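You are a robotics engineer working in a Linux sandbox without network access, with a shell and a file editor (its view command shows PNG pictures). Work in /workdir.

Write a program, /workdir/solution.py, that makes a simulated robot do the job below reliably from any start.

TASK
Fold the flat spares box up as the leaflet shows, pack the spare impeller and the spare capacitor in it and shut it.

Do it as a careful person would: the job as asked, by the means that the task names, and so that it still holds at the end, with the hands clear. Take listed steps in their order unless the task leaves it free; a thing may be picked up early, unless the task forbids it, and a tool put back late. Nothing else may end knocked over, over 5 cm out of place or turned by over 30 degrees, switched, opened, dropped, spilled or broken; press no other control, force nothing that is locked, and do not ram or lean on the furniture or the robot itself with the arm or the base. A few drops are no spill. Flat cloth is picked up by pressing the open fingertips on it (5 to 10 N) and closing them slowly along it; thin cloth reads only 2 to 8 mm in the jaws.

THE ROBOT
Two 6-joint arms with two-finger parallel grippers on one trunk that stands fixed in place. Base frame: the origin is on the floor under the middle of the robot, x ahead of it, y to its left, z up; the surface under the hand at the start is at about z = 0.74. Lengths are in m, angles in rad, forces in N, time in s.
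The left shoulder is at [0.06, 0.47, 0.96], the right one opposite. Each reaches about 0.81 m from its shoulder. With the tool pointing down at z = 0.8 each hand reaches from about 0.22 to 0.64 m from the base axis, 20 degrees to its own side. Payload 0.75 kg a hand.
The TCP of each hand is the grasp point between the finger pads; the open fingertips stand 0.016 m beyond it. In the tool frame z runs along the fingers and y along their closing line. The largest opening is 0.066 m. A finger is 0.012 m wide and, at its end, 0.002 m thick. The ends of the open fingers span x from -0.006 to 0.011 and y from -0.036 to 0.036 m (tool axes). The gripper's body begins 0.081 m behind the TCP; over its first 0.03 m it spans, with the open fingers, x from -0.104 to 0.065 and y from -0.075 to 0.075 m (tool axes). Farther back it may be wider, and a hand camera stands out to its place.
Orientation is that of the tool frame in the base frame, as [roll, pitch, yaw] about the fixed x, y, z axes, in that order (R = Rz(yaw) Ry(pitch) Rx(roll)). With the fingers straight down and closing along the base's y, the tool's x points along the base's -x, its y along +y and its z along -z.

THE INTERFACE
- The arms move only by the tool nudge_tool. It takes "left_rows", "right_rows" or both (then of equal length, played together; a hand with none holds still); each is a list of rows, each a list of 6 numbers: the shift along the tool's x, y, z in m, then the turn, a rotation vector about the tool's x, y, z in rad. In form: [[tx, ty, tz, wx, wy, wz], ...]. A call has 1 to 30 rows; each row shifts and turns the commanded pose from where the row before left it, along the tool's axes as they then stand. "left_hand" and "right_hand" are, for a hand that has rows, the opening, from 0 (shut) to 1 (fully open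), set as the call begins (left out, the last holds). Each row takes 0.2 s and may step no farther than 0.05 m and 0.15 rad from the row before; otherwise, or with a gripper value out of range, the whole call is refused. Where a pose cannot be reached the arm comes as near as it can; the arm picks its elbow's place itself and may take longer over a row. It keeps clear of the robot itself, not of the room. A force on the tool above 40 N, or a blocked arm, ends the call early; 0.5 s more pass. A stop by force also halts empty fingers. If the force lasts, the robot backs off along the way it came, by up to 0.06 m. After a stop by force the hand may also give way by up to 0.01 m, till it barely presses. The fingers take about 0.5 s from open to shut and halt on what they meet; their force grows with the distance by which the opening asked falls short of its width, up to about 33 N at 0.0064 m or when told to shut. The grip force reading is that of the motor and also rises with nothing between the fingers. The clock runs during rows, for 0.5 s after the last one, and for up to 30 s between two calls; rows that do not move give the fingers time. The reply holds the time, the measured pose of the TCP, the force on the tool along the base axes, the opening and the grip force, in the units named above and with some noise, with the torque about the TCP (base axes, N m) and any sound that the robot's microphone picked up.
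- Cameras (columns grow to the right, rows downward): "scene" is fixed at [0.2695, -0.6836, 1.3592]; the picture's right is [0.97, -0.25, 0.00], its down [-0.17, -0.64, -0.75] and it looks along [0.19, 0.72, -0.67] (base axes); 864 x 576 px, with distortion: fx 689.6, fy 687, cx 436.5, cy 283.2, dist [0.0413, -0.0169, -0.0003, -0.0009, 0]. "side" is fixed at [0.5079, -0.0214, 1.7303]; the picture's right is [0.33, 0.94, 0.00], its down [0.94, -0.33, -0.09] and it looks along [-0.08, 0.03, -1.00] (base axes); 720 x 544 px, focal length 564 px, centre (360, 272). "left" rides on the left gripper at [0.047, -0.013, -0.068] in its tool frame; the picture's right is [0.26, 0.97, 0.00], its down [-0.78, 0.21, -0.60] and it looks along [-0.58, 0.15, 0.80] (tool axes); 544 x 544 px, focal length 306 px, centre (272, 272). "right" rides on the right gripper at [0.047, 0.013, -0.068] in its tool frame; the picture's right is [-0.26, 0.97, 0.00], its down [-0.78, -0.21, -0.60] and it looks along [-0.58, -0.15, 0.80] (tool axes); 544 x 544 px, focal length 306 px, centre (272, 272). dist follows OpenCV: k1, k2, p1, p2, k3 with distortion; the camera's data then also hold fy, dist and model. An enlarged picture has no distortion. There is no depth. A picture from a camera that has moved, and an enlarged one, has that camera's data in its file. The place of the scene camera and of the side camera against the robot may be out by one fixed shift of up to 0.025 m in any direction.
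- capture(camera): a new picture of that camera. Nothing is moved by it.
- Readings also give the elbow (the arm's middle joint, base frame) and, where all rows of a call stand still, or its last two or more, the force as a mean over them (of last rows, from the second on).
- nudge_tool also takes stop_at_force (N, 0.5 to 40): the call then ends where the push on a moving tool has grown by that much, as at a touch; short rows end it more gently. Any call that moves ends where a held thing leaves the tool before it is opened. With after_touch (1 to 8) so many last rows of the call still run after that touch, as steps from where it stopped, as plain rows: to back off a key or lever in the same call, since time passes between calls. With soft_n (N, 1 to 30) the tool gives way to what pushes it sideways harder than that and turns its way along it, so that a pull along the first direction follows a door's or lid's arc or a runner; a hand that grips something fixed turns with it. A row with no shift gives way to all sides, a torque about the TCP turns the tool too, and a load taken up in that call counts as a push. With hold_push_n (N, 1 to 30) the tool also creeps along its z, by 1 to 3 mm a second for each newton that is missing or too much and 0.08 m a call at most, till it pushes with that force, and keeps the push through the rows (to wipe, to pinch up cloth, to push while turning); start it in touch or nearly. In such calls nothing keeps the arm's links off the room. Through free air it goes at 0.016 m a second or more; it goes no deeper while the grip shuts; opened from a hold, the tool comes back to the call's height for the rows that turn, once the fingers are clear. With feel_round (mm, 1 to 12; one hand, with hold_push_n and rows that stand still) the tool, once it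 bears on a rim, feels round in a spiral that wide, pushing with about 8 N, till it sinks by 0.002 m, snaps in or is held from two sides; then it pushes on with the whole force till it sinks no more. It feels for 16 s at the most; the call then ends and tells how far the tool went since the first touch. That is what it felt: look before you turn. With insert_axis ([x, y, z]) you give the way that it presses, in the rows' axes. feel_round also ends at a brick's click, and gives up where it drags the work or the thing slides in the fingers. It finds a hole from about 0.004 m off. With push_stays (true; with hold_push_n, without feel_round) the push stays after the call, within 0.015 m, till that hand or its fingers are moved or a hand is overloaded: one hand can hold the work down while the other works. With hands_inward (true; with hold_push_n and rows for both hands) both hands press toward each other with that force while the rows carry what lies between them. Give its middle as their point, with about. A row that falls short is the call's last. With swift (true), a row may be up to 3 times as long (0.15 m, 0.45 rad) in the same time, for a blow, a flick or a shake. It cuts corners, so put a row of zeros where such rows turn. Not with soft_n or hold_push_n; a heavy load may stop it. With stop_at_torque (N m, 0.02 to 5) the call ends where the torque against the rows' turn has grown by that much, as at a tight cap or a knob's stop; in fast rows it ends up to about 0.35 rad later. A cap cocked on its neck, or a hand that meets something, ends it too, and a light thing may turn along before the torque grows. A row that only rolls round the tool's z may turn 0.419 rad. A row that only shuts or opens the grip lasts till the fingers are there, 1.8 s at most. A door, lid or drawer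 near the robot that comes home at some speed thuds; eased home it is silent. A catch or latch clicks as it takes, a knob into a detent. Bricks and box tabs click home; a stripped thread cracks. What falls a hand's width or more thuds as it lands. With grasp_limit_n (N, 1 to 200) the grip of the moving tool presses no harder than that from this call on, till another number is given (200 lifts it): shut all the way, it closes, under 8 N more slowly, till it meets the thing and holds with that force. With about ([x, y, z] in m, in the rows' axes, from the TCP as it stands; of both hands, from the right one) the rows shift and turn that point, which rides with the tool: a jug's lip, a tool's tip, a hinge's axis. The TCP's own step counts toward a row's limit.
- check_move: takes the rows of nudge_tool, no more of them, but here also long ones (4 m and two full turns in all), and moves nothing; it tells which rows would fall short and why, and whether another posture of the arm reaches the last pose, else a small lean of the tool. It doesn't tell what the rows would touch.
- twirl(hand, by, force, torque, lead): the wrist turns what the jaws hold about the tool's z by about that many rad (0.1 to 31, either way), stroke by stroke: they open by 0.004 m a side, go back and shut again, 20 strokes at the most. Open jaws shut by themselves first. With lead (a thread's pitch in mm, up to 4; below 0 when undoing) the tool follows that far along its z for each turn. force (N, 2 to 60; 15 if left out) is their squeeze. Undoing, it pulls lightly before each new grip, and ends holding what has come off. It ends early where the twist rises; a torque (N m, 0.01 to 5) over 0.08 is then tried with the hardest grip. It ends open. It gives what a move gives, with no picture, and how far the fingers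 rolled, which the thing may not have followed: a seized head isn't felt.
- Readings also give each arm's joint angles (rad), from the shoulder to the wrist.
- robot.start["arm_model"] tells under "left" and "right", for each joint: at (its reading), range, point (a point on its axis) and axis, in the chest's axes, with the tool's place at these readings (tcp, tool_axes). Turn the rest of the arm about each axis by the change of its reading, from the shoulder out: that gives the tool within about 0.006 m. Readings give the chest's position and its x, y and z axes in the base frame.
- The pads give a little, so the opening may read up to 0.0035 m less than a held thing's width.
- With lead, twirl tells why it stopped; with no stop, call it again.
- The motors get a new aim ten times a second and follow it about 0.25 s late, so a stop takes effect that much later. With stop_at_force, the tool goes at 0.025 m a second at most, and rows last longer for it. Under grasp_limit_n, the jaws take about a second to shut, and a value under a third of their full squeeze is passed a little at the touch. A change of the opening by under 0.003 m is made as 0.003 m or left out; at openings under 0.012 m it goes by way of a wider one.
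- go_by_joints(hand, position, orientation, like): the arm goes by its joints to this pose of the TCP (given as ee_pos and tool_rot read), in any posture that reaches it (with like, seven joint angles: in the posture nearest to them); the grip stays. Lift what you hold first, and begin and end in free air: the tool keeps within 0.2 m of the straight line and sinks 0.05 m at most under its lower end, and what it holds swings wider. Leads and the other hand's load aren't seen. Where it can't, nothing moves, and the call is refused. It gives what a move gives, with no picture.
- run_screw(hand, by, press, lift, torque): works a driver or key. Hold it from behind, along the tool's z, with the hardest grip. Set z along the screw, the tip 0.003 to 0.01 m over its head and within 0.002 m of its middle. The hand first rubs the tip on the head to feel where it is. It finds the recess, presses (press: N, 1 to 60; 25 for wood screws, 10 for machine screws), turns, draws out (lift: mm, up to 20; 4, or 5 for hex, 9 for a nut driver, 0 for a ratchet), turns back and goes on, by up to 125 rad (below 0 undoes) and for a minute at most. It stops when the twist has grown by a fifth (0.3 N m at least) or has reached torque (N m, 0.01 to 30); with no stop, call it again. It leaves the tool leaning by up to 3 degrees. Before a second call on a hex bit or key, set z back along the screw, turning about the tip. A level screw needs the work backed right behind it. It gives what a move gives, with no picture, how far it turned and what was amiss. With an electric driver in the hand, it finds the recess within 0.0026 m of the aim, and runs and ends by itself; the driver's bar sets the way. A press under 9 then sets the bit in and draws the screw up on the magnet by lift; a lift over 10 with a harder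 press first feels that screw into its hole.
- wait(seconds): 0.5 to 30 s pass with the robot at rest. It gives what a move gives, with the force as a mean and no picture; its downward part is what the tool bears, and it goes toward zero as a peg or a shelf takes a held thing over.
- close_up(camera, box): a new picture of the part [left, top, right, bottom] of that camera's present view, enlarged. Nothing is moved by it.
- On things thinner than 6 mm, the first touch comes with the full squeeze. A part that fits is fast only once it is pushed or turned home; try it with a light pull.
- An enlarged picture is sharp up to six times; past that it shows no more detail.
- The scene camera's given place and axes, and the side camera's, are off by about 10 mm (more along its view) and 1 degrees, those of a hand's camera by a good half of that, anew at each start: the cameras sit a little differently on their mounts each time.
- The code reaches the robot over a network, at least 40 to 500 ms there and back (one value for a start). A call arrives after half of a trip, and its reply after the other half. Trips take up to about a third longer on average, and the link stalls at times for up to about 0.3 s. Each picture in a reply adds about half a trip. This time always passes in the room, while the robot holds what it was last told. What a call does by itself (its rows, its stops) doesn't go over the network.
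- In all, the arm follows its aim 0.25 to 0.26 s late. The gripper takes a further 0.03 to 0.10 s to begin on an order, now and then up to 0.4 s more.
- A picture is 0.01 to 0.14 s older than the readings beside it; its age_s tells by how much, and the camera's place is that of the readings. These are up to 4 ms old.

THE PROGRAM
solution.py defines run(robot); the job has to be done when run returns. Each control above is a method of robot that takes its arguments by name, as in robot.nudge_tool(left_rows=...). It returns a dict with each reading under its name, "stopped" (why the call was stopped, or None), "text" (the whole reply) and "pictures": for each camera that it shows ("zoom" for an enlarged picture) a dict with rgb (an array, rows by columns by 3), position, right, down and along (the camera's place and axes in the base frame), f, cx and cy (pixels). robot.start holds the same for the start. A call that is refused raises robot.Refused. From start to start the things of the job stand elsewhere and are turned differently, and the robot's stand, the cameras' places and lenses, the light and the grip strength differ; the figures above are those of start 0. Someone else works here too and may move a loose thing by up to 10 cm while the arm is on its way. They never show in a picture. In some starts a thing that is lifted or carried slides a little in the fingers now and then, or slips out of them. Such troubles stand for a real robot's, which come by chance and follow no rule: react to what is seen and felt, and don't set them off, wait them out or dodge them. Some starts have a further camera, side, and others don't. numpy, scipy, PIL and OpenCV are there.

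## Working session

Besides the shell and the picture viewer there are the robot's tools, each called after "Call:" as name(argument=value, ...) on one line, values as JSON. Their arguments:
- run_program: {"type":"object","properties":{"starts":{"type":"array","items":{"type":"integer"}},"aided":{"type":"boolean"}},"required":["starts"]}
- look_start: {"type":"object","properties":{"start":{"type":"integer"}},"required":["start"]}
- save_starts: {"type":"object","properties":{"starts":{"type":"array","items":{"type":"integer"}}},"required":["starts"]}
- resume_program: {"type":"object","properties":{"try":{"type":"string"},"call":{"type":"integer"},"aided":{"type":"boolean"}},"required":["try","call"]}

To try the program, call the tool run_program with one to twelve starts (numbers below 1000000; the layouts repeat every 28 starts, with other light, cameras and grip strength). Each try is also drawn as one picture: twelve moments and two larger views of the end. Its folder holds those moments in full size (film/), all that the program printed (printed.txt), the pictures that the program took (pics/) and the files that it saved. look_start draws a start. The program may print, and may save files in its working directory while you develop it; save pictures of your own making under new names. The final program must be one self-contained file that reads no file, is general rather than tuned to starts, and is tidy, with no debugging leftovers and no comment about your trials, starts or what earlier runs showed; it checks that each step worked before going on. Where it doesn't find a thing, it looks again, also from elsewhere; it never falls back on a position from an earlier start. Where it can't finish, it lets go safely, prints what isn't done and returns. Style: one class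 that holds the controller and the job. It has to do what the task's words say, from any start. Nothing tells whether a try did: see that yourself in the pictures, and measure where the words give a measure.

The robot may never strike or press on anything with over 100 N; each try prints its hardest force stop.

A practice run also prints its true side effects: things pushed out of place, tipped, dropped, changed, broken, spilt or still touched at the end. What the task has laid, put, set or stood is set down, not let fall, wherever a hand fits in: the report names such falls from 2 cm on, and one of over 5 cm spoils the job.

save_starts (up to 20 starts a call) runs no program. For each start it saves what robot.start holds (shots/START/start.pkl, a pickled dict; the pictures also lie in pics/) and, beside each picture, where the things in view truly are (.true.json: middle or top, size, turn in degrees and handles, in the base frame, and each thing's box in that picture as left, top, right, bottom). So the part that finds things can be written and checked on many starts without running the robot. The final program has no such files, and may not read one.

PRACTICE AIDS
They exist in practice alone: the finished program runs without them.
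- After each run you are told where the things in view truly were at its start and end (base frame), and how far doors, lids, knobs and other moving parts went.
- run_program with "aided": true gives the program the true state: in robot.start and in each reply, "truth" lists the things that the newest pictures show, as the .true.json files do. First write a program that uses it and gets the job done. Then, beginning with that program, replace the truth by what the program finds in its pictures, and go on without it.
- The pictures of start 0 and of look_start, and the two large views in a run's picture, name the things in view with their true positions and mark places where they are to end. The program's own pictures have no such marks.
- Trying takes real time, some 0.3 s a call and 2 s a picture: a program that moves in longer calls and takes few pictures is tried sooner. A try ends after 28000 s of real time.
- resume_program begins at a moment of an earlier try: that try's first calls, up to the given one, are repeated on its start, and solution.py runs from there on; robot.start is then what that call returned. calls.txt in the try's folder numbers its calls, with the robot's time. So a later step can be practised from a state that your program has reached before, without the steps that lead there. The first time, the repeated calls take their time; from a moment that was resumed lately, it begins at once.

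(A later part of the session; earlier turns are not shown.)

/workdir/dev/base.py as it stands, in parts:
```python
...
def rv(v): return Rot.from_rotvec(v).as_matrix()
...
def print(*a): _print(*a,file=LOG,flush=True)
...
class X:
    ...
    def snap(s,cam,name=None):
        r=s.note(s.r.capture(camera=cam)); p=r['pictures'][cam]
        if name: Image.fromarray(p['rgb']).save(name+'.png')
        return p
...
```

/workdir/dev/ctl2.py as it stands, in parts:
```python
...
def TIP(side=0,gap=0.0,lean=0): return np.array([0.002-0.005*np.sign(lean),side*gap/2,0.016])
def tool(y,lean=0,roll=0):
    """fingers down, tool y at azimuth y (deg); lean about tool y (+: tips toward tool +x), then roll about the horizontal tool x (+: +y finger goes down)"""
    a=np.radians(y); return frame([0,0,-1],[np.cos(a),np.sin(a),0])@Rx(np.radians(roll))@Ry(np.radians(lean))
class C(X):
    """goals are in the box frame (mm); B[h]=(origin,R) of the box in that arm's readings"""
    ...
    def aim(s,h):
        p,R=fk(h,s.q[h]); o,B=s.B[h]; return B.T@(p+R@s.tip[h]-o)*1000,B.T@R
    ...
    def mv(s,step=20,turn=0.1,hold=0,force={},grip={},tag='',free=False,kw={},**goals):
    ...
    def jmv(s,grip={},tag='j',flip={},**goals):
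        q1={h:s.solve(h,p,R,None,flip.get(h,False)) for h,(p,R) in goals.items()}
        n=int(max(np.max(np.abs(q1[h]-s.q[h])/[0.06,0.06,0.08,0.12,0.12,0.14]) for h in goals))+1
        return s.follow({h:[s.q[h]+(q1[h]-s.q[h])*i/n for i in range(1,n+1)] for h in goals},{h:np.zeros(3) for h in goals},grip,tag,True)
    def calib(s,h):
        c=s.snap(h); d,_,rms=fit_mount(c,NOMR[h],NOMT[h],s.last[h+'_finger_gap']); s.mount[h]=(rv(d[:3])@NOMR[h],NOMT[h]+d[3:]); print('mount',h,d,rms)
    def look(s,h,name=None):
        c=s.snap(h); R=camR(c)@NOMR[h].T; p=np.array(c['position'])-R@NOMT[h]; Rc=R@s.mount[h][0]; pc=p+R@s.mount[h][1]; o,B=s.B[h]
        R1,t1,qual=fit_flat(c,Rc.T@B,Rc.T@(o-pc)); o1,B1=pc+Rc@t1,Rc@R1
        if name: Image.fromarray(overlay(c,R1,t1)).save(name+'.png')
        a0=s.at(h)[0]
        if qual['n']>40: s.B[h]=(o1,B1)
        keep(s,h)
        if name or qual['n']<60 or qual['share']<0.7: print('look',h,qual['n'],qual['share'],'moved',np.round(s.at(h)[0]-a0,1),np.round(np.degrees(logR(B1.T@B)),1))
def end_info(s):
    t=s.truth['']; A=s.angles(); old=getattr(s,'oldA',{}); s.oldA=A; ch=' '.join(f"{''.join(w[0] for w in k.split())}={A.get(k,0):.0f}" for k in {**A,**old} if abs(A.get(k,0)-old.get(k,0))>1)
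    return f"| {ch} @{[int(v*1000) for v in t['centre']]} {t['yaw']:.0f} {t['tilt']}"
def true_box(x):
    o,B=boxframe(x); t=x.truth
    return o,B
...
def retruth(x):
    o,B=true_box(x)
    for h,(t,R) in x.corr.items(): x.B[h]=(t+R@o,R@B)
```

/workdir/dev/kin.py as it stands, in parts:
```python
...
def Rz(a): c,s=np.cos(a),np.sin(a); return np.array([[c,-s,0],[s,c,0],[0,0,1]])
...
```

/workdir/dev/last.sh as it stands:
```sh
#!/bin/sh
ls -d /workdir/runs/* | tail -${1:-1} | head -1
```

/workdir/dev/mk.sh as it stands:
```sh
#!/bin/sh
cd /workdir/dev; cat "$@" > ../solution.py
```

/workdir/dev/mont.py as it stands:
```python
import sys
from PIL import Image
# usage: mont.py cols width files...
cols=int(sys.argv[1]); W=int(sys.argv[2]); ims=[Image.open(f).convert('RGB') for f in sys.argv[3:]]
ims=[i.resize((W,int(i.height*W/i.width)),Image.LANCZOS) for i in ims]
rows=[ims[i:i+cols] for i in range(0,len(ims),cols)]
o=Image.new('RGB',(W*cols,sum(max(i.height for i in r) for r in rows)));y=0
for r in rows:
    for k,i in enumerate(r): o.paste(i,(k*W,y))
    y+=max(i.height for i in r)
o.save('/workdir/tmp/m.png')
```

```bash
cd /workdir/runs; ls 004_start0 005_start5 013_start0; for r in 004_start0 006_start5; do echo == $r; (cat $r/log.txt 2>/dev/null || cat $r/printed.txt) | cut -c1-170 | head -50; done; echo; tail -12 013_start0/log.txt | cut -c1-170; cat ../dev/e8.py | head -40
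```

```text
004_start0:
calls.txt
film
film.png
h0.png
h1.png
pics
printed.txt
s0.pkl
s0.png
s1.pkl
s1.png
s2_10.pkl
s2_10.png
s2_30.pkl
s2_30.png
solution.py

005_start5:
calls.txt
film
film.png
h0.png
h1.png
h2_10.png
h2_30.png
pics
printed.txt
solution.py

013_start0:
a.png
calls.txt
data.pkl
film
film.png
log.txt
pics
printed.txt
s.png
solution.py
z0.pkl
z0.png
z1.pkl
z1.png
z2.pkl
z2.png
z3.pkl
z3.png
z4.pkl
z4.png
z5.pkl
z5.png
== 004_start0
2.5 over l p [446.3  -4.1 819.1] e [-2.3  1.7  4.6] er [0.5 0.1 0.3] F [-7.8, 10.0, 1.7] g 0.0 26.3 q [ 0.88  0.8   1.21  0.04  0.71 -0.11]
2.5 over r p [ 420.6 -278.3  957. ] e [0.6 1.7 7. ] er [ 0.5 -0.4  0.1] F [1.4, 0.9, 4.3] g 0.0661 0.1 q [0.49 0.2  1.66 0.   1.27 0.48]
3.6 z10 l p [448.4  -7.3 772.1] e [-0.2 -1.5  7.6] er [-0.  -0.4  0.2] F [-4.0, 2.7, 2.5] g 0.0 26.0 q [ 0.88  0.89  1.2   0.05  0.61 -0.11]
4.5 z5 l p [448.4  -7.2 766.4] e [-0.2 -1.4  6.9] er [-0.  -0.4  0.2] F [-3.7, 3.1, 3.4] g 0.0 25.9 q [ 0.88  0.9   1.2   0.05  0.6  -0.11]
5.4 z0 l p [448.5  -7.2 763.4] e [-0.1 -1.4  8.9] er [-0.1 -0.4  0.2] F [-8.0, 8.8, 6.7] g 0.0 26.0 q [ 0.88  0.91  1.2   0.05  0.59 -0.12]
6.3 z-5 l p [449.7  -8.7 763.5] e [ 1.1 -2.9 14. ] er [-0.3 -0.6  0.2] F [-8.9, 10.1, 9.9] g 0.0 26.1 q [ 0.88  0.91  1.2   0.05  0.59 -0.12]
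7.2 z-10 l p [451.5 -10.8 763.5] e [ 2.9 -5.  19. ] er [-0.9 -1.   0.2] F [-9.7, 11.1, 14.0] g 0.0 25.8 q [ 0.88  0.92  1.19  0.05  0.58 -0.12]
8.1 z-15 l p [452.8 -12.3 763.3] e [ 4.2 -6.5 23.8] er [-1.2 -1.3  0.3] F [-9.8, 11.3, 16.5] g 0.0 25.9 q [ 0.88  0.92  1.19  0.05  0.57 -0.12]
9.0 z-20 l p [454.4 -14.  763.4] e [ 5.8 -8.2 28.9] er [-1.6 -1.6  0.3] F [-9.3, 12.5, 19.2] g 0.0 25.6 q [ 0.88  0.92  1.18  0.06  0.56 -0.12]
[[ 0.9848  0.0996 -0.1422]
 [ 0.1736 -0.5649  0.8067]
 [-0.     -0.8192 -0.5736]]
14.7 over r p [ 479.7 -221.3  816.1] e [-0.1  2.1 -0.9] er [0.5 0.1 0.7] F [5.2, 1.4, -0.5] g 0.0661 0.0 q [0.19 0.74 1.62 1.12 1.16 2.45]
15.8 z10 r p [ 477.7 -221.5  790.7] e [-2.1  1.9  3.7] er [0.4 0.4 0.4] F [-8.3, -1.8, 3.6] g 0.0661 0.0 q [0.19 0.8  1.62 1.15 1.13 2.4 ]
16.7 z5 r p [ 477.4 -221.8  784.8] e [-2.4  1.6  2.8] er [0.4 0.4 0.4] F [-7.4, -1.7, 3.9] g 0.0661 0.1 q [0.19 0.81 1.61 1.15 1.13 2.4 ]
17.6 z0 r p [ 478.3 -221.3  780.6] e [-1.5  2.1  3.6] er [0.4 0.4 0.3] F [-8.5, -2.5, 3.7] g 0.0661 0.1 q [0.19 0.82 1.61 1.16 1.12 2.39]
18.5 z-5 r p [ 479.7 -221.   780.4] e [-0.1  2.4  8.4] er [0.7 0.1 0.2] F [-9.4, -2.8, 10.4] g 0.0661 0.1 q [0.19 0.82 1.6  1.16 1.12 2.38]
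19.4 z-10 r p [ 482.2 -219.9  780.7] e [ 2.4  3.5 13.7] er [ 1.  -0.3  0. ] F [-9.4, -3.5, 16.1] g 0.0661 0.0 q [0.19 0.83 1.6  1.17 1.12 2.38]
21.3 y-190 r p [ 483.3 -214.7  780.4] e [ 5.3 -1.1 11.4] er [ 0.9 -0.8 -0.2] F [-6.2, -4.2, 13.6] g 0.0661 0.0 q [0.2  0.83 1.59 1.18 1.11 2.37]
{} [0.464, -0.04, 0.741]
22.2 y-180 r p [ 481.3 -204.2  780.2] e [ 5.  -0.5 11.2] er [ 0.9 -1.2  0.1] F [-5.3, -4.2, 11.4] g 0.0661 0.1 q [0.22 0.83 1.59 1.19 1.09 2.38]
{} [0.464, -0.04, 0.741]
23.1 y-175 r p [ 480.  -199.2  780.3] e [ 4.6 -0.4 11.3] er [ 0.9 -1.2  0.1] F [-5.3, -4.9, 10.9] g 0.0661 0.0 q [0.24 0.83 1.59 1.2  1.09 2.38]
{} [0.464, -0.04, 0.741]
24.0 y-170 r p [ 479.  -194.2  780.3] e [ 4.4 -0.3 11.3] er [ 1.  -1.2  0.1] F [-4.9, -5.1, 11.7] g 0.0661 0.0 q [0.25 0.83 1.59 1.2  1.08 2.38]
{} [0.464, -0.04, 0.741]
24.9 y-165 r p [ 478.4 -189.6  780.4] e [ 4.7 -0.7 11.4] er [ 0.9 -0.9  0.1] F [-6.9, -4.4, 12.4] g 0.0661 0.0 q [0.26 0.83 1.59 1.21 1.08 2.39]
{} [0.464, -0.04, 0.741]
25.8 y-160 r p [ 477.1 -184.7  780.4] e [ 4.3 -0.7 11.4] er [ 0.9 -1.1  0.1] F [-4.7, -4.7, 11.9] g 0.0661 0.0 q [0.27 0.83 1.59 1.22 1.07 2.39]
{} [0.464, -0.04, 0.741]
27.7 z0 r p [ 477.2 -184.4  780.4] e [ 4.4 -0.4  3.4] er [ 0.9 -0.8 -0. ] F [3.6, -2.0, 4.8] g 0.0661 0.1 q [0.27 0.83 1.58 1.21 1.07 2.4 ]
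{} [0.464, -0.04, 0.741]
28.6 z5 r p [ 476.4 -184.   780.2] e [ 3.6  0.  -1.8] er [ 0.6 -0.4 -0. ] F [6.8, 0.3, 0.8] g 0.0661 0.0 q [0.27 0.83 1.58 1.21 1.07 2.41]
{} [0.464, -0.04, 0.741]
29.5 z10 r p [ 474.1 -183.4  779.8] e [ 1.3  0.6 -7.2] er [0.2 0.3 0. ] F [9.8, 3.2, -2.7] g 0.0661 0.0 q [0.27 0.83 1.59 1.2  1.07 2.42]
{} [0.464, -0.04, 0.741]
30.9 z15 r p [ 472.1 -183.6  780.2] e [ -0.7   0.4 -11.8] er [-0.   1.1  0. ] F [9.5, 3.1, -6.9] g 0.0661 0.1 q [0.28 0.83 1.59 1.2  1.07 2.44]
{} [0.464, -0.04, 0.741]
31.9 z20 r p [ 471.  -183.7  783.5] e [ -1.8   0.3 -13.5] er [-0.1  1.4 -0. ] F [9.3, 2.2, -7.3] g 0.0661 0.0 q [0.28 0.82 1.59 1.19 1.08 2.45]
{} [0.464, -0.04, 0.741]
32.8 z30 r p [ 470.6 -183.6  793.9] e [ -2.2   0.4 -13.1] er [-0.   1.4  0. ] F [8.2, 2.9, -6.8] g 0.0661 0.2 q [0.28 0.79 1.6  1.18 1.08 2.47]
{} [0.464, -0.04, 0.741]
== 006_start5
2.6 over l p [388.8   9.1 818. ] e [-0.7  3.3  2.5] er [0.4 0.1 0.4] F [-5.8, 9.2, 1.0] g 0.0 26.1 q [ 0.95  0.74  1.28 -0.    0.87  0.  ]
2.6 over r p [ 350.2 -278.3  945.6] e [ 0.2  1.7 -4.4] er [-0.4  0.6 -0. ] F [7.9, 6.1, 1.0] g 0.066 0.0 q [0.58 0.04 1.91 0.   1.2  0.58]
3.6 z10 l p [391.    4.3 773.8] e [ 1.5 -1.5  8.3] er [-0.3 -0.5  0.2] F [2.1, -1.1, 3.4] g 0.0 25.8 q [ 0.96  0.82  1.28 -0.    0.76 -0.  ]
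4.3 z-15 l p [392.6   1.3 761.6] e [ 3.1 -4.5 21.1] er [-1.1 -1.   0. ] F [-6.1, 7.1, 10.8] g 0.0 25.8 q [ 0.96  0.85  1.28 -0.    0.72 -0.  ]
7.1 j r p [ 342.4 -204.6  847. ] e [-0.2  1.4  0.4] er [-0.2 -0.3  0.9] F [2.1, 0.9, 3.6] g 0.066 0.0 q [0.43 0.25 2.41 1.8  0.69 2.17]
8.2 z10 r p [ 337.6 -208.1  783. ] e [-5.  -2.1 -3.6] er [-0.8  0.7  0.4] F [-4.9, -2.0, 4.9] g 0.066 0.0 q [0.43 0.48 2.41 2.03 0.76 1.87]
8.9 z0 r p [ 338.6 -208.8  779.7] e [-4.  -2.8  3.1] er [0.  0.8 0.1] F [-14.2, -17.8, 28.7] g 0.0649 0.0 q [0.42 0.5  2.41 2.05 0.78 1.85]
STOP stopped in row 1 (right hand): the force on the tool passed its limit at 47 N (the readings are from after the stop); the commanded pose is now the measured one
9.8 z-5 r p [ 338.6 -209.1  779.9] e [0. 0. 0.] er [0. 0. 0.] F [-2.5, -4.5, 8.9] g 0.0651 0.1 q [0.42 0.5  2.41 2.04 0.79 1.86]
   TEXT ['stops so far: 1, the hardest at 47 N', 'stopped in row 1 (right hand): the force on the tool passed its limit at 47 N (the readings are from after the stop); th
STOP stopped in row 1 (right hand): the force on the tool passed its limit at 45 N (the readings are from after the stop); the commanded pose is now the measured one
10.8 z-10 r p [ 338.9 -209.1  780.2] e [0. 0. 0.] er [0. 0. 0.] F [-1.9, -3.2, 5.8] g 0.0656 0.2 q [0.41 0.5  2.41 2.05 0.79 1.85]
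   TEXT ['stops so far: 2, the hardest at 47 N', 'stopped in row 1 (right hand): the force on the tool passed its limit at 45 N (the readings are from after the stop); th
STOP stopped in row 1 (right hand): the force on the tool passed its limit at 48 N (the readings are from after the stop); the commanded pose is now the measured one
11.8 z-15 r p [ 339.3 -209.1  780.3] e [0. 0. 0.] er [0. 0. 0.] F [-2.7, -3.8, 6.4] g 0.0656 0.1 q [0.41 0.51 2.41 2.05 0.8  1.84]
   TEXT ['stops so far: 3, the hardest at 48 N', 'stopped in row 1 (right hand): the force on the tool passed its limit at 48 N (the readings are from after the stop); th
STOP stopped in row 1 (right hand): the force on the tool passed its limit at 55 N (the readings are from after the stop); the commanded pose is now the measured one
13.0 y-190 r p [ 339.5 -208.7  780.2] e [0. 0. 0.] er [0. 0. 0.] F [-1.1, -3.1, 4.5] g 0.0658 0.0 q [0.41 0.51 2.41 2.06 0.8  1.84]
   TEXT ['stops so far: 4, the hardest at 55 N', 'stopped in row 1 (right hand): the force on the tool passed its limit at 55 N (the readings are from after the stop); th
{} [0.389, -0.021, 0.741]
STOP stopped in row 1 (right hand): the force on the tool passed its limit at 48 N (the readings are from after the stop); the commanded pose is now the measured one
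13.9 y-180 r p [ 340.4 -208.3  780.2] e [0. 0. 0.] er [0. 0. 0.] F [-1.4, -2.3, 4.8] g 0.0658 0.1 q [0.42 0.5  2.41 2.06 0.79 1.85]
   TEXT ['stops so far: 5, the hardest at 55 N', 'stopped in row 1 (right hand): the force on the tool passed its limit at 48 N (the readings are from after the stop); th
{} [0.39, -0.021, 0.741]
STOP stopped in row 2 (right hand): the force on the tool passed its limit at 43 N (the readings are from after the stop); the commanded pose is now the measured one
14.9 y-175 r p [ 342.1 -207.3  780.3] e [0. 0. 0.] er [0. 0. 0.] F [0.2, -3.2, 5.5] g 0.0656 0.1 q [0.42 0.51 2.4  2.07 0.79 1.85]
   TEXT ['stops so far: 6, the hardest at 55 N', 'stopped in row 2 (right hand): the force on the tool passed its limit at 43 N (the readings are from after the stop); th
{} [0.39, -0.021, 0.741]
STOP stopped in row 2 (right hand): the force on the tool passed its limit at 46 N (the readings are from after the stop); the commanded pose is now the measured one
15.9 y-170 r p [ 343.5 -206.1  780.3] e [0. 0. 0.] er [0. 0. 0.] F [-0.9, -1.6, 3.8] g 0.0658 0.1 q [0.42 0.51 2.4  2.08 0.78 1.86]
   TEXT ['stops so far: 7, the hardest at 55 N', 'stopped in row 2 (right hand): the force on the tool passed its limit at 46 N (the readings are from after the stop); th
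{} [0.39, -0.021, 0.741]
STOP stopped in row 2 (right hand): the force on the tool passed its limit at 48 N (the readings are from after the stop); the commanded pose is now the measured one
17.0 y-165 r p [ 345.4 -202.6  780.3] e [0. 0. 0.] er [0. 0. 0.] F [0.1, -1.9, 2.8] g 0.0658 0.0 q [0.44 0.51 2.39 2.09 0.78 1.86]
   TEXT ['stops so far: 8, the hardest at 55 N', 'stopped in row 2 (right hand): the force on the tool passed its limit at 48 N (the readings are from after the stop); th
{} [0.39, -0.021, 0.741]
STOP stopped in row 2 (right hand): the force on the tool passed its limit at 42 N (the readings are from after the stop); the commanded pose is now the measured one
18.0 y-160 r p [ 347.7 -198.3  780.4] e [0. 0. 0.] er [0. 0. 0.] F [-0.3, -1.5, 2.9] g 0.0658 0.0 q [0.45 0.51 2.38 2.1  0.77 1.86]
   TEXT ['stops so far: 9, the hardest at 55 N', 'stopped in row 2 (right hand): the force on the tool passed its limit at 42 N (the readings are from after the stop); th
{} [0.39, -0.021, 0.741]
19.2 z0 r p [ 352.  -169.7  780.7] e [-0.3 -2.5  4.1] er [-0.2 -0.6  0.1] F [-4.5, -6.1, 6.8] g 0.066 0.0 q [0.53 0.53 2.31 2.12 0.72 1.89]
   TEXT ['stops so far: 9, the hardest at 55 N']
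{} [0.394, -0.006, 0.741]
20.0 z5 r p [ 351.5 -169.   780. ] e [-0.8 -1.8 -1.6] er [-0.1  0.1 -0.2] F [-2.4, -2.7, 1.8] g 0.0653 0.0 q [0.53 0.53 2.31 2.12 0.71 1.91]
   TEXT ['stops so far: 9, the hardest at 55 N']
{} [0.395, -0.005, 0.742]
20.7 z10 r p [ 350.8 -169.3  780.1] e [-1.5 -2.1 -6.5] er [-0.4  0.4 -0.1] F [1.2, 0.8, -4.7] g 0.0658 0.1 q [0.53 0.52 2.31 2.1  0.7  1.92]
   TEXT ['stops so far: 9, the hardest at 55 N']
{} [0.395, -0.005, 0.741]
21.8 z15 r p [ 350.7 -169.6  782.7] e [-1.6 -2.4 -8.9] er [-0.8  0.6 -0.1] F [3.5, 1.1, -7.8] g 0.066 0.0 q [0.53 0.51 2.3  2.08 0.7  1.94]

look right {'n': 201, 'share': np.float64(0.83), 'rms': 0.31} tip [-101.  -129.    32.2] moved [-2.7  0.3  2.1] [ 0.4 -0.1 -0.5]
look right {'n': 152, 'share': np.float64(0.84), 'rms': 0.34} tip [ -94.8 -129.2   17.4] moved [2.1 0.2 0.1] [-0.1 -0.3  0.1]
press r [ -99.1 -129.5    3.6] e [-0.1  0.5  3.6] [ 0.4 -0.1 -0. ] F [-7 -3 14] g 48.6 0 | {'left side': 0.3} [456. -32. 742.] 10.0 0
STOP stopped in row 6 (right hand): the held thing left the tool; the commanded pose is now the measured one
close r [ -97.7 -129.3    4.2] e [1.3 0.7 4.2] [ 0.1 -0.2  0.1] F [-3 -2  0] g 0.0 0 | {} [467. -40. 742.] 5.0 0
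up 3 r [-121.4 -128.7   12.3] e [1.3 0.6 5.3] [ 0.1 -0.4 -0.1] F [ 1  0 -5] g 0.0 26 | {} [467. -40. 742.] 5.0 0
up 6 r [-121.1 -128.9   15.7] e [1.6 0.4 5.7] [ 0.1 -0.4 -0.1] F [ 1  0 -6] g 0.0 26 | {} [467. -40. 742.] 5.0 0
up 10 r [-121.7 -128.    19.4] e [0.9 1.3 5.3] [ 0.1 -0.4 -0. ] F [ 2  0 -6] g 0.0 26 | {} [467. -40. 742.] 5.0 0
up 20 r [-122.4 -127.3   29.4] e [0.3 2.  5.3] [ 0.3 -0.3 -0.1] F [-2  0 -7] g 0.0 27 | {} [467. -40. 742.] 5.0 0
up 30 r [-121.5 -125.2   41.2] e [1.2 4.2 7.1] [ 0.4 -0.4 -0. ] F [-1 -1 -6] g 0.0 26 | {} [467. -40. 742.] 5.0 0
open r [-120.5 -124.5   43.5] e [2.2 4.8 9.4] [ 0.5 -0.7 -0. ] F [ 4  2 -4] g 49.8 0 | {} [467. -40. 742.] 5.0 0
up r [-122.9 -126.1   80.9] e [-0.3  3.2  6.8] [ 0.4 -0.8  0. ] F [ 0 -1 -6] g 49.8 0 | {} [467. -40. 742.] 5.0 0
def run(robot):
    x=C(robot); h='right'; Y=-40
    x.jmv(left=([-20,200,90],tool(90,10)),right=([-119,Y,70],tool(180)))
    x.calib(h); x.look(h,'a'); x.calib('left'); x.look('left'); keep(x,'left')
    def z(n): x.zoom('side',x.B[h][0],0.2,n)
    def place(p,R0,g=66):
        x.tip[h]=TIP(-1,g/1000)
        x.mv(right=([*p,25],R0),free=True,grip={h:g},tag=None); x.look(h); keep(x,h)
        x.mv(right=([*p,8],R0),free=True,step=5,tag=None)
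    R0=tool(180,0,4)
    place([-81,Y],R0)
    x.mv(right=([-81,Y,3],R0),step=3,hold=2,force={h:[0,0,-12]},tag='press')
    x.mv(right=(None,None),hold=3,grip={h:0},kw={'grasp_limit_n':10},tag=f'close')
    x.tip[h]=TIP(-1,x.last[h+'_finger_gap'])
    x.mv(right=(None,tool(180,0,-48)),turn=0.05,force={h:[0,0,-5]},tag=f'roll')
    x.mv(right=(x.aim(h)[0]+[0,0,6],None),force={h:[0,0,0]},step=3,tag='up')
    x.mv(right=(x.aim(h)[0]+[0,0,30],None),grip={h:66},step=4,tag='up')
    x.mv(right=(x.aim(h)[0]+[10,0,40],None),tag='up'); retruth(x)
    x.mv(left=([-20,170,15],None),grip={'left':0},free=True,tag=None)
    x.mv(left=([-20,170,3],None),step=3,hold=2,force={'left':[0,0,-12]},tag='hold')
    x.mv(right=([-90,Y,80],tool(180)),free=True,tag=None)
    x.tip[h]=TIP(1,0.066)
    def edge(a,r=47.5): a=np.radians(a); return np.array([-96.5-r*np.cos(a),Y,1.5+r*np.sin(a)])
    for goal in (65,80,95,110,125,140,155):
        a0=x.truth['left side']['now']; retruth(x)
        p=edge(a0); x.mv(right=[(np.r_[p[0]-10,Y,75],tool(180)),(np.r_[p[0]-10,Y,max(p[2]-9,4)],None)],free=True,tag=None)
        x.mv(right=[(edge(a,47.5 if a<70 else 42)+[-1.5+4*(a<50),0,-6 if a<70 else 0],None) for a in np.linspace(a0,goal,10)],step=4,tag=f'push {goal}')
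        z(f'z{goal}')
        p=x.aim(h)[0]; x.mv(right=[(p+[-12,0,8],None),(p+[-40,0,15],None),(p+[-40,0,45],None)],tag='back',step=8,hold=3)
```

```bash
cd /workdir/runs; for r in 005_start5 007_start0 008_start4; do echo == $r; grep -n "def run" -A3 $r/solution.py | tail -3 | cut -c1-120; done; (cat 008_start4/log.txt 2>/dev/null || cat 008_start4/printed.txt) | sed 's/ q \[.*//; s/ er \[[^]]*\]//' | cut -c1-130 | tail -42;  (cat 007_start0/log.txt 2>/dev/null || cat 007_start0/printed.txt) | sed 's/ q \[.*//; s/ er \[[^]]*\]//' | cut -c1-130 | tail -36
```

```text
== 005_start5
86-    x=X(robot); o,B=boxframe(x)
87-    W=lambda a,b,c: o+B@np.array([a,b,c])/1000
88-    RL=tilted(-55,15)
== 007_start0
122-    x=X(robot); o,B=boxframe(x)
123-    W=lambda a,b,c: o+B@np.array([a,b,c])/1000
124-    RL=tilted(-70,35)
== 008_start4
124-    x=X(robot); o,B=boxframe(x)
125-    W=lambda a,b,c: o+B@np.array([a,b,c])/1000
126-    RL=tilted(33+180,8,90); RR=tilted(33,8,90)
11.1 down l p [515.5 128.  775.3] e [ 2.  -0.1  0.6] F [5.5, -4.1, -0.4] g 0.0 26.2
11.1 down r p [244.  -47.5 772.1] e [2.6 1.1 5.3] F [1.6, -0.6, 5.1] g 0.0 25.9
       {} [0.402, 0.002, 0.741] 33.0 0
12.6 x148 l p [501.5 125.7 762.4] e [ -2.    4.1 -12.3] F [16.6, -12.2, -4.3] g 0.0 26.2
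12.6 x148 r p [248.9 -42.1 771.8] e [-2.6 -0.   5. ] F [-5.4, -9.6, 2.1] g 0.0 25.6
       {} [0.402, 0.002, 0.741] 33.0 0
13.9 x140 l p [495.7 121.9 761.7] e [ -1.1   4.7 -13. ] F [17.5, -11.5, -4.3] g 0.0 25.6
13.9 x140 r p [256.1 -37.7 770.8] e [-2.1  0.   4. ] F [-5.3, -9.7, 1.4] g 0.0 26.3
       {} [0.402, 0.002, 0.741] 33.0 0
15.0 x132 l p [488.5 117.  761. ] e [ -1.6   4.2 -13.7] F [16.2, -11.5, -3.6] g 0.0 26.1
15.0 x132 r p [264.1 -32.7 771.3] e [-0.8  0.7  4.5] F [-4.7, -9.7, 1.6] g 0.0 25.4
       {} [0.402, 0.002, 0.741] 33.0 0
17.0 a132 l p [488.6 116.7 770.4] e [ -1.5   3.9 -14.3] F [8.7, -5.6, -5.6] g 0.0 25.9
17.0 a132 r p [263.2 -36.4 770.9] e [-1.7 -3.  -5.9] F [-3.0, -3.6, -2.3] g 0.0 25.7
       {} [0.402, 0.002, 0.741] 33.0 0
18.3 a132 l p [487.3 116.7 779.2] e [ -2.8   3.9 -15.5] F [4.3, -2.4, -5.4] g 0.0 25.5
18.3 a132 r p [262.2 -38.8 772.8] e [ -2.7  -5.4 -14. ] F [-0.2, -0.1, -5.3] g 0.0 26.1
       {} [0.402, 0.002, 0.741] 33.0 0
19.4 a130 l p [486.2 115.6 784.9] e [ -2.2   3.8 -16.8] F [3.8, -1.8, -4.0] g 0.0 25.8
19.4 a130 r p [262.6 -38.2 778.9] e [ -4.   -5.9 -14.9] F [-1.4, -2.3, -5.7] g 0.0 26.1
       {} [0.402, 0.002, 0.741] 33.0 0
21.4 a126 l p [484.2 112.1 795.5] e [ -0.8   2.5 -14.2] F [11.1, -7.0, -4.2] g 0.0 26.2
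21.4 a126 r p [265.6 -35.7 787. ] e [ -4.4  -5.6 -14.8] F [-1.9, -1.5, -5.0] g 0.0 25.9
       {} [0.402, 0.002, 0.741] 33.0 0
22.7 a120 l p [480.1 108.9 804.7] e [  0.1   2.6 -13. ] F [14.1, -10.6, -3.1] g 0.0 25.9
22.7 a120 r p [270.8 -31.6 795.2] e [ -4.2  -4.8 -14.6] F [-1.5, -3.0, -4.6] g 0.0 25.7
       {} [0.402, 0.002, 0.741] 33.0 0
24.0 a110 l p [472.3 102.2 811. ] e [  0.7   1.3 -12.7] F [14.2, -11.1, -3.3] g 0.0 25.9
24.0 a110 r p [279.6 -24.9 807.1] e [-3.8 -3.5 -8.7] F [-2.3, -4.0, -3.7] g 0.0 25.5
       {} [0.402, 0.002, 0.741] 33.0 0
25.9 a100 l p [462.2  97.6 813. ] e [ -1.    2.2 -12.7] F [15.1, -11.5, -1.8] g 0.0 25.6
25.9 a100 r p [289.7 -16.4 820.5] e [-2.1 -0.5  2.7] F [-5.0, -9.4, 0.3] g 0.0 25.5
       {} [0.402, 0.002, 0.741] 33.0 0
27.2 a90 l p [453.7  92.  811.5] e [ -1.1   2.  -12.2] F [14.4, -12.1, -2.2] g 0.0 25.7
27.2 a90 r p [298.3 -10.3 820.4] e [-1.8  0.2  4.6] F [-5.9, -11.2, 1.1] g 0.0 25.8
       {} [0.402, 0.002, 0.741] 33.0 0
29.3 up l p [501.2 120.1 866.6] e [-4.  -2.5  6.9] F [-15.5, 11.6, -1.3] g 0.0 25.9
29.3 up r p [251.5 -44.9 843.1] e [ 1.7 -1.7 -8.7] F [6.0, 10.8, -2.0] g 0.0 26.0
       {} [0.402, 0.002, 0.741] 33.0 0
       {} [0.402, 0.002, 0.741] 33.0 0
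       {} [0.402, 0.002, 0.741] 33.0 0
       {} [0.402, 0.002, 0.741] 33.0 0
STOP stopped in row 11 (right hand): the force on the tool changed by as much as was asked; the commanded pose now 
13.2 touch r p [344.7 -92.7 760.1] e [0. 0. 0.] F [-1.2, -1.0, 0.8] g 0.0661 0.0
z0 -0.0004761745325073674
15.3 down r p [345.  -92.8 760.2] e [1.7 2.2 5.1] F [3.4, 3.0, 7.1] g 0.0661 0.1
       {} [0.46, -0.035, 0.741] 10.0 0
16.2 x-148 r p [349.3 -92.7 760.3] e [-1.9  0.9  5.2] F [-5.3, -7.6, 1.9] g 0.0661 0.1
       {} [0.46, -0.035, 0.741] 10.0 0
17.1 x-143 r p [355.  -92.4 760.5] e [-1.1  0.4  5.4] F [-6.8, -7.7, 2.2] g 0.0661 0.0
       {} [0.46, -0.035, 0.741] 10.0 0
18.0 x-138 r p [360.  -90.8 760.4] e [-1.   1.1  5.3] F [-7.0, -8.1, 1.9] g 0.0661 0.1
       {} [0.465, -0.033, 0.741] 11.0 0
20.6 a5 r p [359.6 -93.3 761.5] e [-3.  -1.7 -4.1] F [-3.7, -4.7, -0.3] g 0.0661 0.0
       {} [0.465, -0.033, 0.742] 11.0 0
21.5 a10 r p [360.  -93.7 762. ] e [-3.1 -2.2 -7. ] F [-4.0, -3.9, -2.9] g 0.0661 0.0
       {} [0.465, -0.033, 0.742] 11.0 0
22.6 a20 r p [360.4 -95.7 763.4] e [ -4.5  -4.5 -12.4] F [-0.9, -2.4, -3.6] g 0.0661 0.1
       {} [0.465, -0.033, 0.742] 11.0 0
25.0 a30 r p [362.2 -95.4 766.6] e [ -5.6  -4.7 -15.5] F [-1.1, -0.7, -5.0] g 0.0661 0.1
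       {} [0.465, -0.033, 0.742] 11.0 0
26.3 a45 r p [369.  -94.9 775.4] e [ -5.   -5.3 -15. ] F [-1.4, -0.8, -5.5] g 0.0661 0.1
       {} [0.465, -0.033, 0.742] 11.0 0
27.6 a60 r p [377.6 -91.5 785. ] e [ -4.6  -3.3 -11.7] F [-1.7, -2.0, -5.0] g 0.0661 0.0
       {} [0.465, -0.033, 0.742] 11.0 0
30.1 a75 r p [388.6 -88.4 795.4] e [-3.1 -1.9 -5.3] F [-3.5, -4.4, -1.7] g 0.0661 0.0
       {} [0.465, -0.033, 0.742] 11.0 0
31.4 a90 r p [400.9 -84.  806.6] e [-1.   0.7  4.5] F [-7.5, -7.9, 1.1] g 0.0661 0.1
       {} [0.465, -0.033, 0.742] 11.0 0
32.7 a105 r p [410.5 -81.7 805.6] e [-1.6  1.2  4.9] F [-8.6, -8.6, 0.2] g 0.0661 0.1
       {} [0.465, -0.033, 0.742] 11.0 0
34.0 a120 r p [420.6 -80.8 801.4] e [-1.   0.4  4.7] F [-7.4, -9.1, 1.6] g 0.0661 0.0
       {} [0.465, -0.033, 0.742] 11.0 0
36.6 up r p [379.7 -89.4 847.9] e [  1.   -0.6 -12.7] F [6.8, 8.6, -3.3] g 0.0661 0.0
       {} [0.465, -0.033, 0.742] 11.0 0
       {} [0.465, -0.033, 0.742] 11.0 0
       {} [0.465, -0.033, 0.742] 11.0 0
       {} [0.465, -0.033, 0.742] 11.0 0
```

```bash
cd /workdir/dev; cat > e12.py <<'EOF'
def lift(x,spec,N=7,tops=(3,8,15,25,40,60,90),name='l'):
    """spec: h -> (P,o,L,yaz,lean)"""
    S={}
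    for h,(P,o,L,yaz,lean) in spec.items():
        P=np.array([*P,0.]); o=np.array([*o,0.]); R0=tool(yaz,lean); sg=np.sign(R0[:,1]@o); ax=np.cross(o,[0,0,1])
        S[h]=(P,o,L,rv(ax*np.radians(-7))@R0); x.tip[h]=TIP(sg,0.066,lean)
    def G(d,z): return {h:(P+o*(L+d)+[0,0,z],R) for h,(P,o,L,R) in S.items()}
    x.jmv(grip={h:66 for h in S},**G(9,70),tag=None)
    for h in S:
        if h not in x.mount: x.calib(h)
        x.look(h)
    x.mv(**G(9,22),free=True,tag=None)
    for h in S: x.look(h)
    x.mv(**G(9,8),free=True,step=5,tag=None)
    x.mv(**G(9,0),step=3,force={h:[0,0,-5] for h in S},tag='land')
    x.mv(**G(0,0),step=2,force={h:-S[h][1]*N+[0,0,-4] for h in S},hold=1,tag='push')
    a0=0
    for a1 in tops:
        def A(h,a):
            P,o,L,R=S[h]; t=np.radians(a); u=o*np.cos(t)+[0,0,np.sin(t)]
            return P+u*(L-np.interp(a,[15,60],[0,8])),R
        t=np.radians(a1); f=np.interp(a1,[15,40],[N,1.5])
        x.mv(**{h:[A(h,a) for a in np.linspace(a0,a1,4)[1:]] for h in S},step=3,force={h:-S[h][1]*f+[0,0,0] for h in S},tag=f'a{a1}'); a0=a1
        if a1 in (15,90): x.snap('scene',f'{name}{a1}')
    x.mv(**{h:(x.aim(h)[0]+[0,0,40]+S[h][1]*10,None) for h in S},force={h:[0,0,0] for h in S},step=6,tag='up'); retruth(x)
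def run(robot):
    x=C(robot)
    lift(x,{'right':((96.5,-50),(1,0),47.5,180,-22),'left':((-96.5,-50),(-1,0),47.5,0,-15)})
EOF
./mk.sh base.py kin.py vis.py fing.py ctl2.py e12.py
```

```text
(no output)
```

Call:
run_program(starts=[5], aided=true)

```text
start 5: the program crashed; ended at 12 s after 12 calls; force stops 0; side effects: none; picture: runs/023_start5/film.png
truly, at the start (base frame, m): flat spares box middle [0.387, -0.017, 0.741], turned -14.0 degrees; spare impeller middle [0.534, -0.287, 0.752], turned -124.0 degrees; flat spares box inside top [0.387, -0.015, 0.743], turned -14.0 degrees; spare capacitor middle [0.41, 0.456, 0.752], turned 113.0 degrees; flat spares box inner wall middle [0.349, -0.166, 0.741], turned to 0.0 degrees (shut 90.0, open 0.0); flat spares box wall top middle [0.355, -0.14, 0.741], turned to -0.0 degrees (shut 90.0, open 0.0); flat spares box front wall middle [0.362, -0.114, 0.741], turned to -0.0 degrees (shut 90.0, open 0.0); flat spares box right front ear middle [0.478, -0.146, 0.741], turned to -0.0 degrees (shut 90.0, open 0.0); flat spares box left front ear middle [0.245, -0.087, 0.741], turned to -0.0 degrees (shut 90.0, open 0.0); flat spares box right side middle [0.503, -0.047, 0.741], turned to 0.0 degrees (shut 90.0, open 0.0); flat spares box left lid wing middle [0.329, 0.202, 0.741], turned to 0.0 degrees (shut 90.0, open 0.0); flat spares box left back ear middle [0.295, 0.109, 0.741], turned to 0.0 degrees (shut 90.0, open 0.0); flat spares box lid middle [0.435, 0.172, 0.741], turned to 0.0 degrees (shut 90.0, open 0.0); flat spares box left side middle [0.27, 0.012, 0.741], turned to 0.0 degrees (shut 90.0, open 0.0); flat spares box back wall middle [0.411, 0.08, 0.741], turned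 to -0.0 degrees (shut 90.0, open 0.0); flat spares box lid flap middle [0.457, 0.26, 0.741], turned to 0.0 degrees (shut 90.0, open 0.0)
truly, at the end (base frame, m): flat spares box middle [0.387, -0.017, 0.741], turned -14.0 degrees; spare impeller middle [0.534, -0.287, 0.752], turned -124.0 degrees; flat spares box inside top [0.387, -0.015, 0.743], turned -14.0 degrees; spare capacitor middle [0.41, 0.456, 0.752], turned 113.0 degrees; flat spares box right side middle [0.503, -0.047, 0.741], turned to 0.0 degrees (shut 90.0, open 0.0); flat spares box left front ear middle [0.245, -0.087, 0.741], turned to -0.0 degrees (shut 90.0, open 0.0); flat spares box left side middle [0.27, 0.012, 0.741], turned to 0.0 degrees (shut 90.0, open 0.0); flat spares box right front ear middle [0.478, -0.146, 0.741], turned to -0.0 degrees (shut 90.0, open 0.0); flat spares box front wall middle [0.362, -0.114, 0.741], turned to -0.0 degrees (shut 90.0, open 0.0); flat spares box wall top middle [0.355, -0.14, 0.741], turned to -0.0 degrees (shut 90.0, open 0.0); flat spares box right back ear middle [0.527, 0.05, 0.741], turned to 0.0 degrees (shut 90.0, open 0.0); flat spares box left back ear middle [0.295, 0.109, 0.741], turned to 0.0 degrees (shut 90.0, open 0.0); flat spares box inner wall middle [0.349, -0.166, 0.741], turned to 0.0 degrees (shut 90.0, open 0.0); flat spares box back wall middle [0.411, 0.08, 0.741], turned to -0.0 degrees (shut 90.0, open 0.0); flat spares box right lid wing middle [0.542, 0.148, 0.741], turned to 0.0 degrees (shut 90.0, open 0.0); flat spares box left lid wing middle [0.329, 0.202, 0.741], turned to 0.0 degrees (shut 90.0, open 0.0)
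truly, parts that move: flat spares box inner wall turns from 90 (shut) to 0 (open) degrees: 0 at the start, 0 to 0 on the way, 0 at the end; flat spares box wall top turns from 90 (shut) to 0 (open) degrees: -0 at the start, -0 to -0 on the way, -0 at the end; flat spares box front wall turns from 90 (shut) to 0 (open) degrees: -0 at the start, -0 to -0 on the way, -0 at the end; flat spares box right front ear turns from 90 (shut) to 0 (open) degrees: -0 at the start, -0 to -0 on the way, -0 at the end; flat spares box left front ear turns from 90 (shut) to 0 (open) degrees: -0 at the start, -0 to -0 on the way, -0 at the end; flat spares box right side turns from 90 (shut) to 0 (open) degrees: 0 at the start, 0 to 0 on the way, 0 at the end; flat spares box left lid wing turns from 90 (shut) to 0 (open) degrees: 0 at the start, 0 to 0 on the way, 0 at the end; flat spares box left back ear turns from 90 (shut) to 0 (open) degrees: 0 at the start, 0 to 0 on the way, 0 at the end
short
```

```bash
cd /workdir; d=$(dev/last.sh); echo $d; cat $d/log.txt | cut -c1-170
```

```text
/workdir/runs/023_start5
mount right [ 0.0055 -0.0079 -0.0031 -0.0049  0.0028 -0.0061] 0.053865311224751904
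mount left [-0.001   0.0056 -0.004  -0.0035 -0.0008  0.0065] 0.08153620884784982
land r [155 -48   7] e [2 2 7] 0.6 F [2 3 4] g 66.0 0 |  @[387, -17, 741] -14 0
land l [-153  -48    7] e [0 2 7] 0.2 F [ 1 -1  3] g 66.0 0 |  @[387, -17, 741] -14 0
   TEXT ["left hand out of reach, approached as far as the arm can: row 1 (row 1: the arm would meet the robot's body; short by 0.005 m and 0.0 rad)"]
```

```bash
cd /workdir/dev; cat > sk.py <<'EOF'
def gap(x,h): return x.last[h+'_finger_gap']
def drag(x,goal=(0.41,-0.05,0.0),gain=1.5):
    for k in range(3):
        o,B=true_box(x); t=B.T@(np.array([*goal[:2],.74])-o)*1000; a=goal[2]-np.arctan2(B[1,0],B[0,0]); t[2]=0
        if np.linalg.norm(t)<7 and abs(a)<0.04: break
        spot={'right':np.array([0,-90.,0]),'left':np.array([0,190.,0])}; R={'right':tool(180,-15),'left':tool(0,-15)}
        for h in H: x.tip[h]=TIP(0,0,-1)
        x.jmv(grip={h:66 for h in H},**{h:(spot[h]+[0,0,70],R[h]) for h in H},tag=None)
        for h in H:
            if h not in x.mount: x.calib(h); x.look(h)
        x.mv(grip={h:0 for h in H},free=True,**{h:(spot[h]+[0,0,14],None) for h in H},tag=None)
        x.mv(step=4,force={h:[0,0,-8] for h in H},**{h:(spot[h]+[0,0,3],None) for h in H},tag=None)
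        x.mv(step=8,**{h:[(spot[h]+gain*(t*k+Rz(a*k)@spot[h]-spot[h])+[0,0,3],R[h]) for k in np.linspace(0,1,5)[1:]] for h in H},tag=None)
        x.mv(step=5,force={h:[0,0,0] for h in H},**{h:(x.aim(h)[0]+[0,0,12],None) for h in H},tag=None)
        x.mv(free=True,grip={h:66 for h in H},**{h:(x.aim(h)[0]+[0,0,70],None) for h in H},tag=None)
        print('dragged',end_info(x)); retruth(x)
EOF
sed -i 's/^    x=C(robot)$/    x=C(robot); drag(x)/; s/180,-22),/180,-27),/' e12.py
./mk.sh base.py kin.py vis.py fing.py ctl2.py sk.py e12.py
```

```text
(no output)
```

Call:
run_program(starts=[5], aided=true)

```text
start 5: the program ran to its end; ended at 44 s after 37 calls; force stops 0; side effects: none; picture: runs/024_start5/film.png
truly, at the start (base frame, m): flat spares box middle [0.387, -0.017, 0.741], turned -14.0 degrees; spare impeller middle [0.534, -0.287, 0.752], turned -124.0 degrees; flat spares box inside top [0.387, -0.015, 0.743], turned -14.0 degrees; spare capacitor middle [0.41, 0.456, 0.752], turned 113.0 degrees; flat spares box inner wall middle [0.349, -0.166, 0.741], turned to 0.0 degrees (shut 90.0, open 0.0); flat spares box wall top middle [0.355, -0.14, 0.741], turned to -0.0 degrees (shut 90.0, open 0.0); flat spares box front wall middle [0.362, -0.114, 0.741], turned to -0.0 degrees (shut 90.0, open 0.0); flat spares box right front ear middle [0.478, -0.146, 0.741], turned to -0.0 degrees (shut 90.0, open 0.0); flat spares box left front ear middle [0.245, -0.087, 0.741], turned to -0.0 degrees (shut 90.0, open 0.0); flat spares box right side middle [0.503, -0.047, 0.741], turned to 0.0 degrees (shut 90.0, open 0.0); flat spares box left lid wing middle [0.329, 0.202, 0.741], turned to 0.0 degrees (shut 90.0, open 0.0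); flat spares box left back ear middle [0.295, 0.109, 0.741], turned to 0.0 degrees (shut 90.0, open 0.0); flat spares box lid middle [0.435, 0.172, 0.741], turned to 0.0 degrees (shut 90.0, open 0.0); flat spares box left side middle [0.27, 0.012, 0.741], turned to 0.0 degrees (shut 90.0, open 0.0); flat spares box back wall middle [0.411, 0.08, 0.741], turned to -0.0 degrees (shut 90.0, open 0.0); flat spares box lid flap middle [0.457, 0.26, 0.741], turned to 0.0 degrees (shut 90.0, open 0.0)
truly, at the end (base frame, m): flat spares box middle [0.401, -0.051, 0.757], turned -4.0 degrees; spare impeller middle [0.534, -0.287, 0.752], turned -124.0 degrees; flat spares box inside top [0.401, -0.05, 0.759], turned -4.0 degrees; spare capacitor middle [0.41, 0.456, 0.752], turned 113.0 degrees; flat spares box left side middle [0.281, -0.044, 0.747], turned to 4.7 degrees (shut 90.0, open 0.0); flat spares box left front ear middle [0.276, -0.146, 0.743], turned to 0.6 degrees (shut 90.0, open 0.0); flat spares box right side middle [0.52, -0.059, 0.77], turned to 0.1 degrees (shut 90.0, open 0.0); flat spares box right front ear middle [0.514, -0.161, 0.766], turned to 0.1 degrees (shut 90.0, open 0.0); flat spares box front wall middle [0.395, -0.151, 0.753], turned to -0.0 degrees (shut 90.0, open 0.0); flat spares box wall top middle [0.393, -0.178, 0.752], turned to 0.3 degrees (shut 90.0, open 0.0); flat spares box inner wall middle [0.392, -0.204, 0.752], turned to 0.1 degrees (shut 90.0, open 0.0); flat spares box left back ear middle [0.288, 0.056, 0.75], turned to -0.0 degrees (shut 90.0, open 0.0); flat spares box right back ear middle [0.526, 0.041, 0.773], turned to 0.0 degrees (shut 90.0, open 0.0); flat spares box back wall middle [0.407, 0.049, 0.761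], turned to 0.1 degrees (shut 90.0, open 0.0); flat spares box left lid wing middle [0.303, 0.153, 0.754], turned to 0.3 degrees (shut 90.0, open 0.0); flat spares box right lid wing middle [0.522, 0.14, 0.777], turned to 0.2 degrees (shut 90.0, open 0.0)
truly, parts that move: flat spares box inner wall turns from 90 (shut) to 0 (open) degrees: 0 at the start, 0 to 0.1 on the way, 0.1 at the end; flat spares box wall top turns from 90 (shut) to 0 (open) degrees: -0 at the start, -0 to 0.3 on the way, 0.3 at the end; flat spares box front wall turns from 90 (shut) to 0 (open) degrees: -0 at the start, -0.1 to -0 on the way, -0 at the end; flat spares box right front ear turns from 90 (shut) to 0 (open) degrees: -0 at the start, -0 to 0.1 on the way, 0.1 at the end; flat spares box left front ear turns from 90 (shut) to 0 (open) degrees: -0 at the start, -0 to 0.6 on the way, 0.6 at the end; flat spares box right side turns from 90 (shut) to 0 (open) degrees: 0 at the start, 0 to 1.6 on the way, 0.1 at the end; flat spares box left lid wing turns from 90 (shut) to 0 (open) degrees: 0 at the start, 0 to 0.3 on the way, 0.3 at the end; flat spares box left back ear turns from 90 (shut) to 0 (open) degrees: 0 at the start, 0 to 0 on the way, -0 at the end
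```

```bash
cd /workdir; d=$(dev/last.sh); echo $d; cat $d/log.txt | cut -c1-170; tail -3 $d/printed.txt
```

```text
/workdir/runs/024_start5
mount left [-0.001   0.0061 -0.0041 -0.0035 -0.0008  0.0065] 0.06661955056373607
look left 125 0.66 moved [-0.6  0.3 -0.2] [-0.1  0.2  3.3]
mount right [ 0.0057 -0.0076 -0.0031 -0.0049  0.0028 -0.0061] 0.06039369831446166
dragged |  @[422, -60, 742] 0 0
dragged |  @[406, -47, 742] 0 0
land r [153 -49   1] e [0 1 1] 0.3 F [-6 -5 10] g 65.3 0 |  @[406, -47, 742] 0 0
land l [-152  -50    3] e [1 0 3] 0.5 F [-7 16 13] g 65.6 0 |  @[406, -47, 742] 0 0
push r [144 -50   1] e [0 0 1] 0.3 F [15  5  1] g 66.0 0 |  @[405, -46, 742] 0 0
push l [-147  -50    3] e [-3  0  3] 0.9 F [-12  15  12] g 66.0 1 |  @[405, -46, 742] 0 0
a3 r [143 -51   1] e [-1 -1 -2] 0.1 F [14  5 -4] g 66.0 0 |  @[405, -46, 742] -1 0
a3 l [-145  -50    3] e [-1  0  1] 0.4 F [ -2 -10  -4] g 66.0 2 |  @[405, -46, 742] -1 0
a8 r [141 -52   1] e [-3 -2 -5] 1.1 F [ 6  0 -4] g 66.0 0 |  @[404, -47, 742] -1 0
a8 l [-147  -49    4] e [-4  1 -3] 0.8 F [-8  2 -4] g 66.0 2 |  @[404, -47, 742] -1 0
a15 r [141 -54   7] e [-1 -4 -6] 1.2 F [21  9 -4] g 66.0 0 |  @[404, -48, 745] -2 1
a15 l [-147  -48    5] e [-4  2 -7] 1.1 F [-8 -1 -6] g 66.0 2 |  @[404, -48, 745] -2 1
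a25 r [142 -54  16] e [ 4 -4 -4] 0.8 F [21  9 -3] g 66.0 0 |  @[405, -48, 752] -1 2
a25 l [-146  -49   11] e [-8  1 -8] 1.4 F [-8  0 -6] g 66.0 2 |  @[405, -48, 752] -1 2
a40 r [139 -56  30] e [10 -6  2] 1.4 F [22  8 -3] g 66.0 0 |  @[403, -50, 760] -2 4
a40 l [-147  -51   17] e [-18  -1 -10] 2.0 F [-12   5  -1] g 66.0 2 |  @[403, -50, 760] -2 4
a60 r [137 -59  44] e [20 -9  9] 2.8 F [29  9 -1] g 66.0 0 | ls=3 @[401, -56, 771] 0 6
a60 l [-148  -59   28] e [-32  -9  -6] 2.9 F [-23  15   1] g 66.0 2 |  @[401, -56, 771] 0 6
a90 r [130 -66  57] e [ 33 -16  18] 4.6 F [34  8  0] g 66.0 0 | ls=10 @[395, -63, 775] 0 8
a90 l [-153  -67   30] e [-57 -17  -9] 4.8 F [-31  17   1] g 66.0 2 |  @[395, -63, 775] 0 8
up r [120 -61  87] e [ 13 -11   8] 1.7 F [ 2  0 -1] g 66.0 0 | ls=5 @[400, -52, 767] -4 11
up l [-137  -43   27] e [-30   7 -53] 6.3 F [ 13 -30 -14] g 65.6 0 |  @[400, -52, 767] -4 11
```

```bash
cd /workdir; d=$(dev/last.sh); ls $d $d/film; python dev/mont.py 2 700 $d/l15.png $d/l90.png $(ls $d/film/* | tail -2)
```

```text
/workdir/runs/024_start5:
calls.txt
data.pkl
film
film.png
l15.png
l90.png
log.txt
pics
printed.txt
solution.py

/workdir/runs/024_start5/film:
00_0s.png
01_6s.png
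02_12s.png
03_12s.png
04_18s.png
05_25s.png
06_31s.png
07_35s.png
08_42s.png
09_42s.png
10_42s.png
11_44s.png
```

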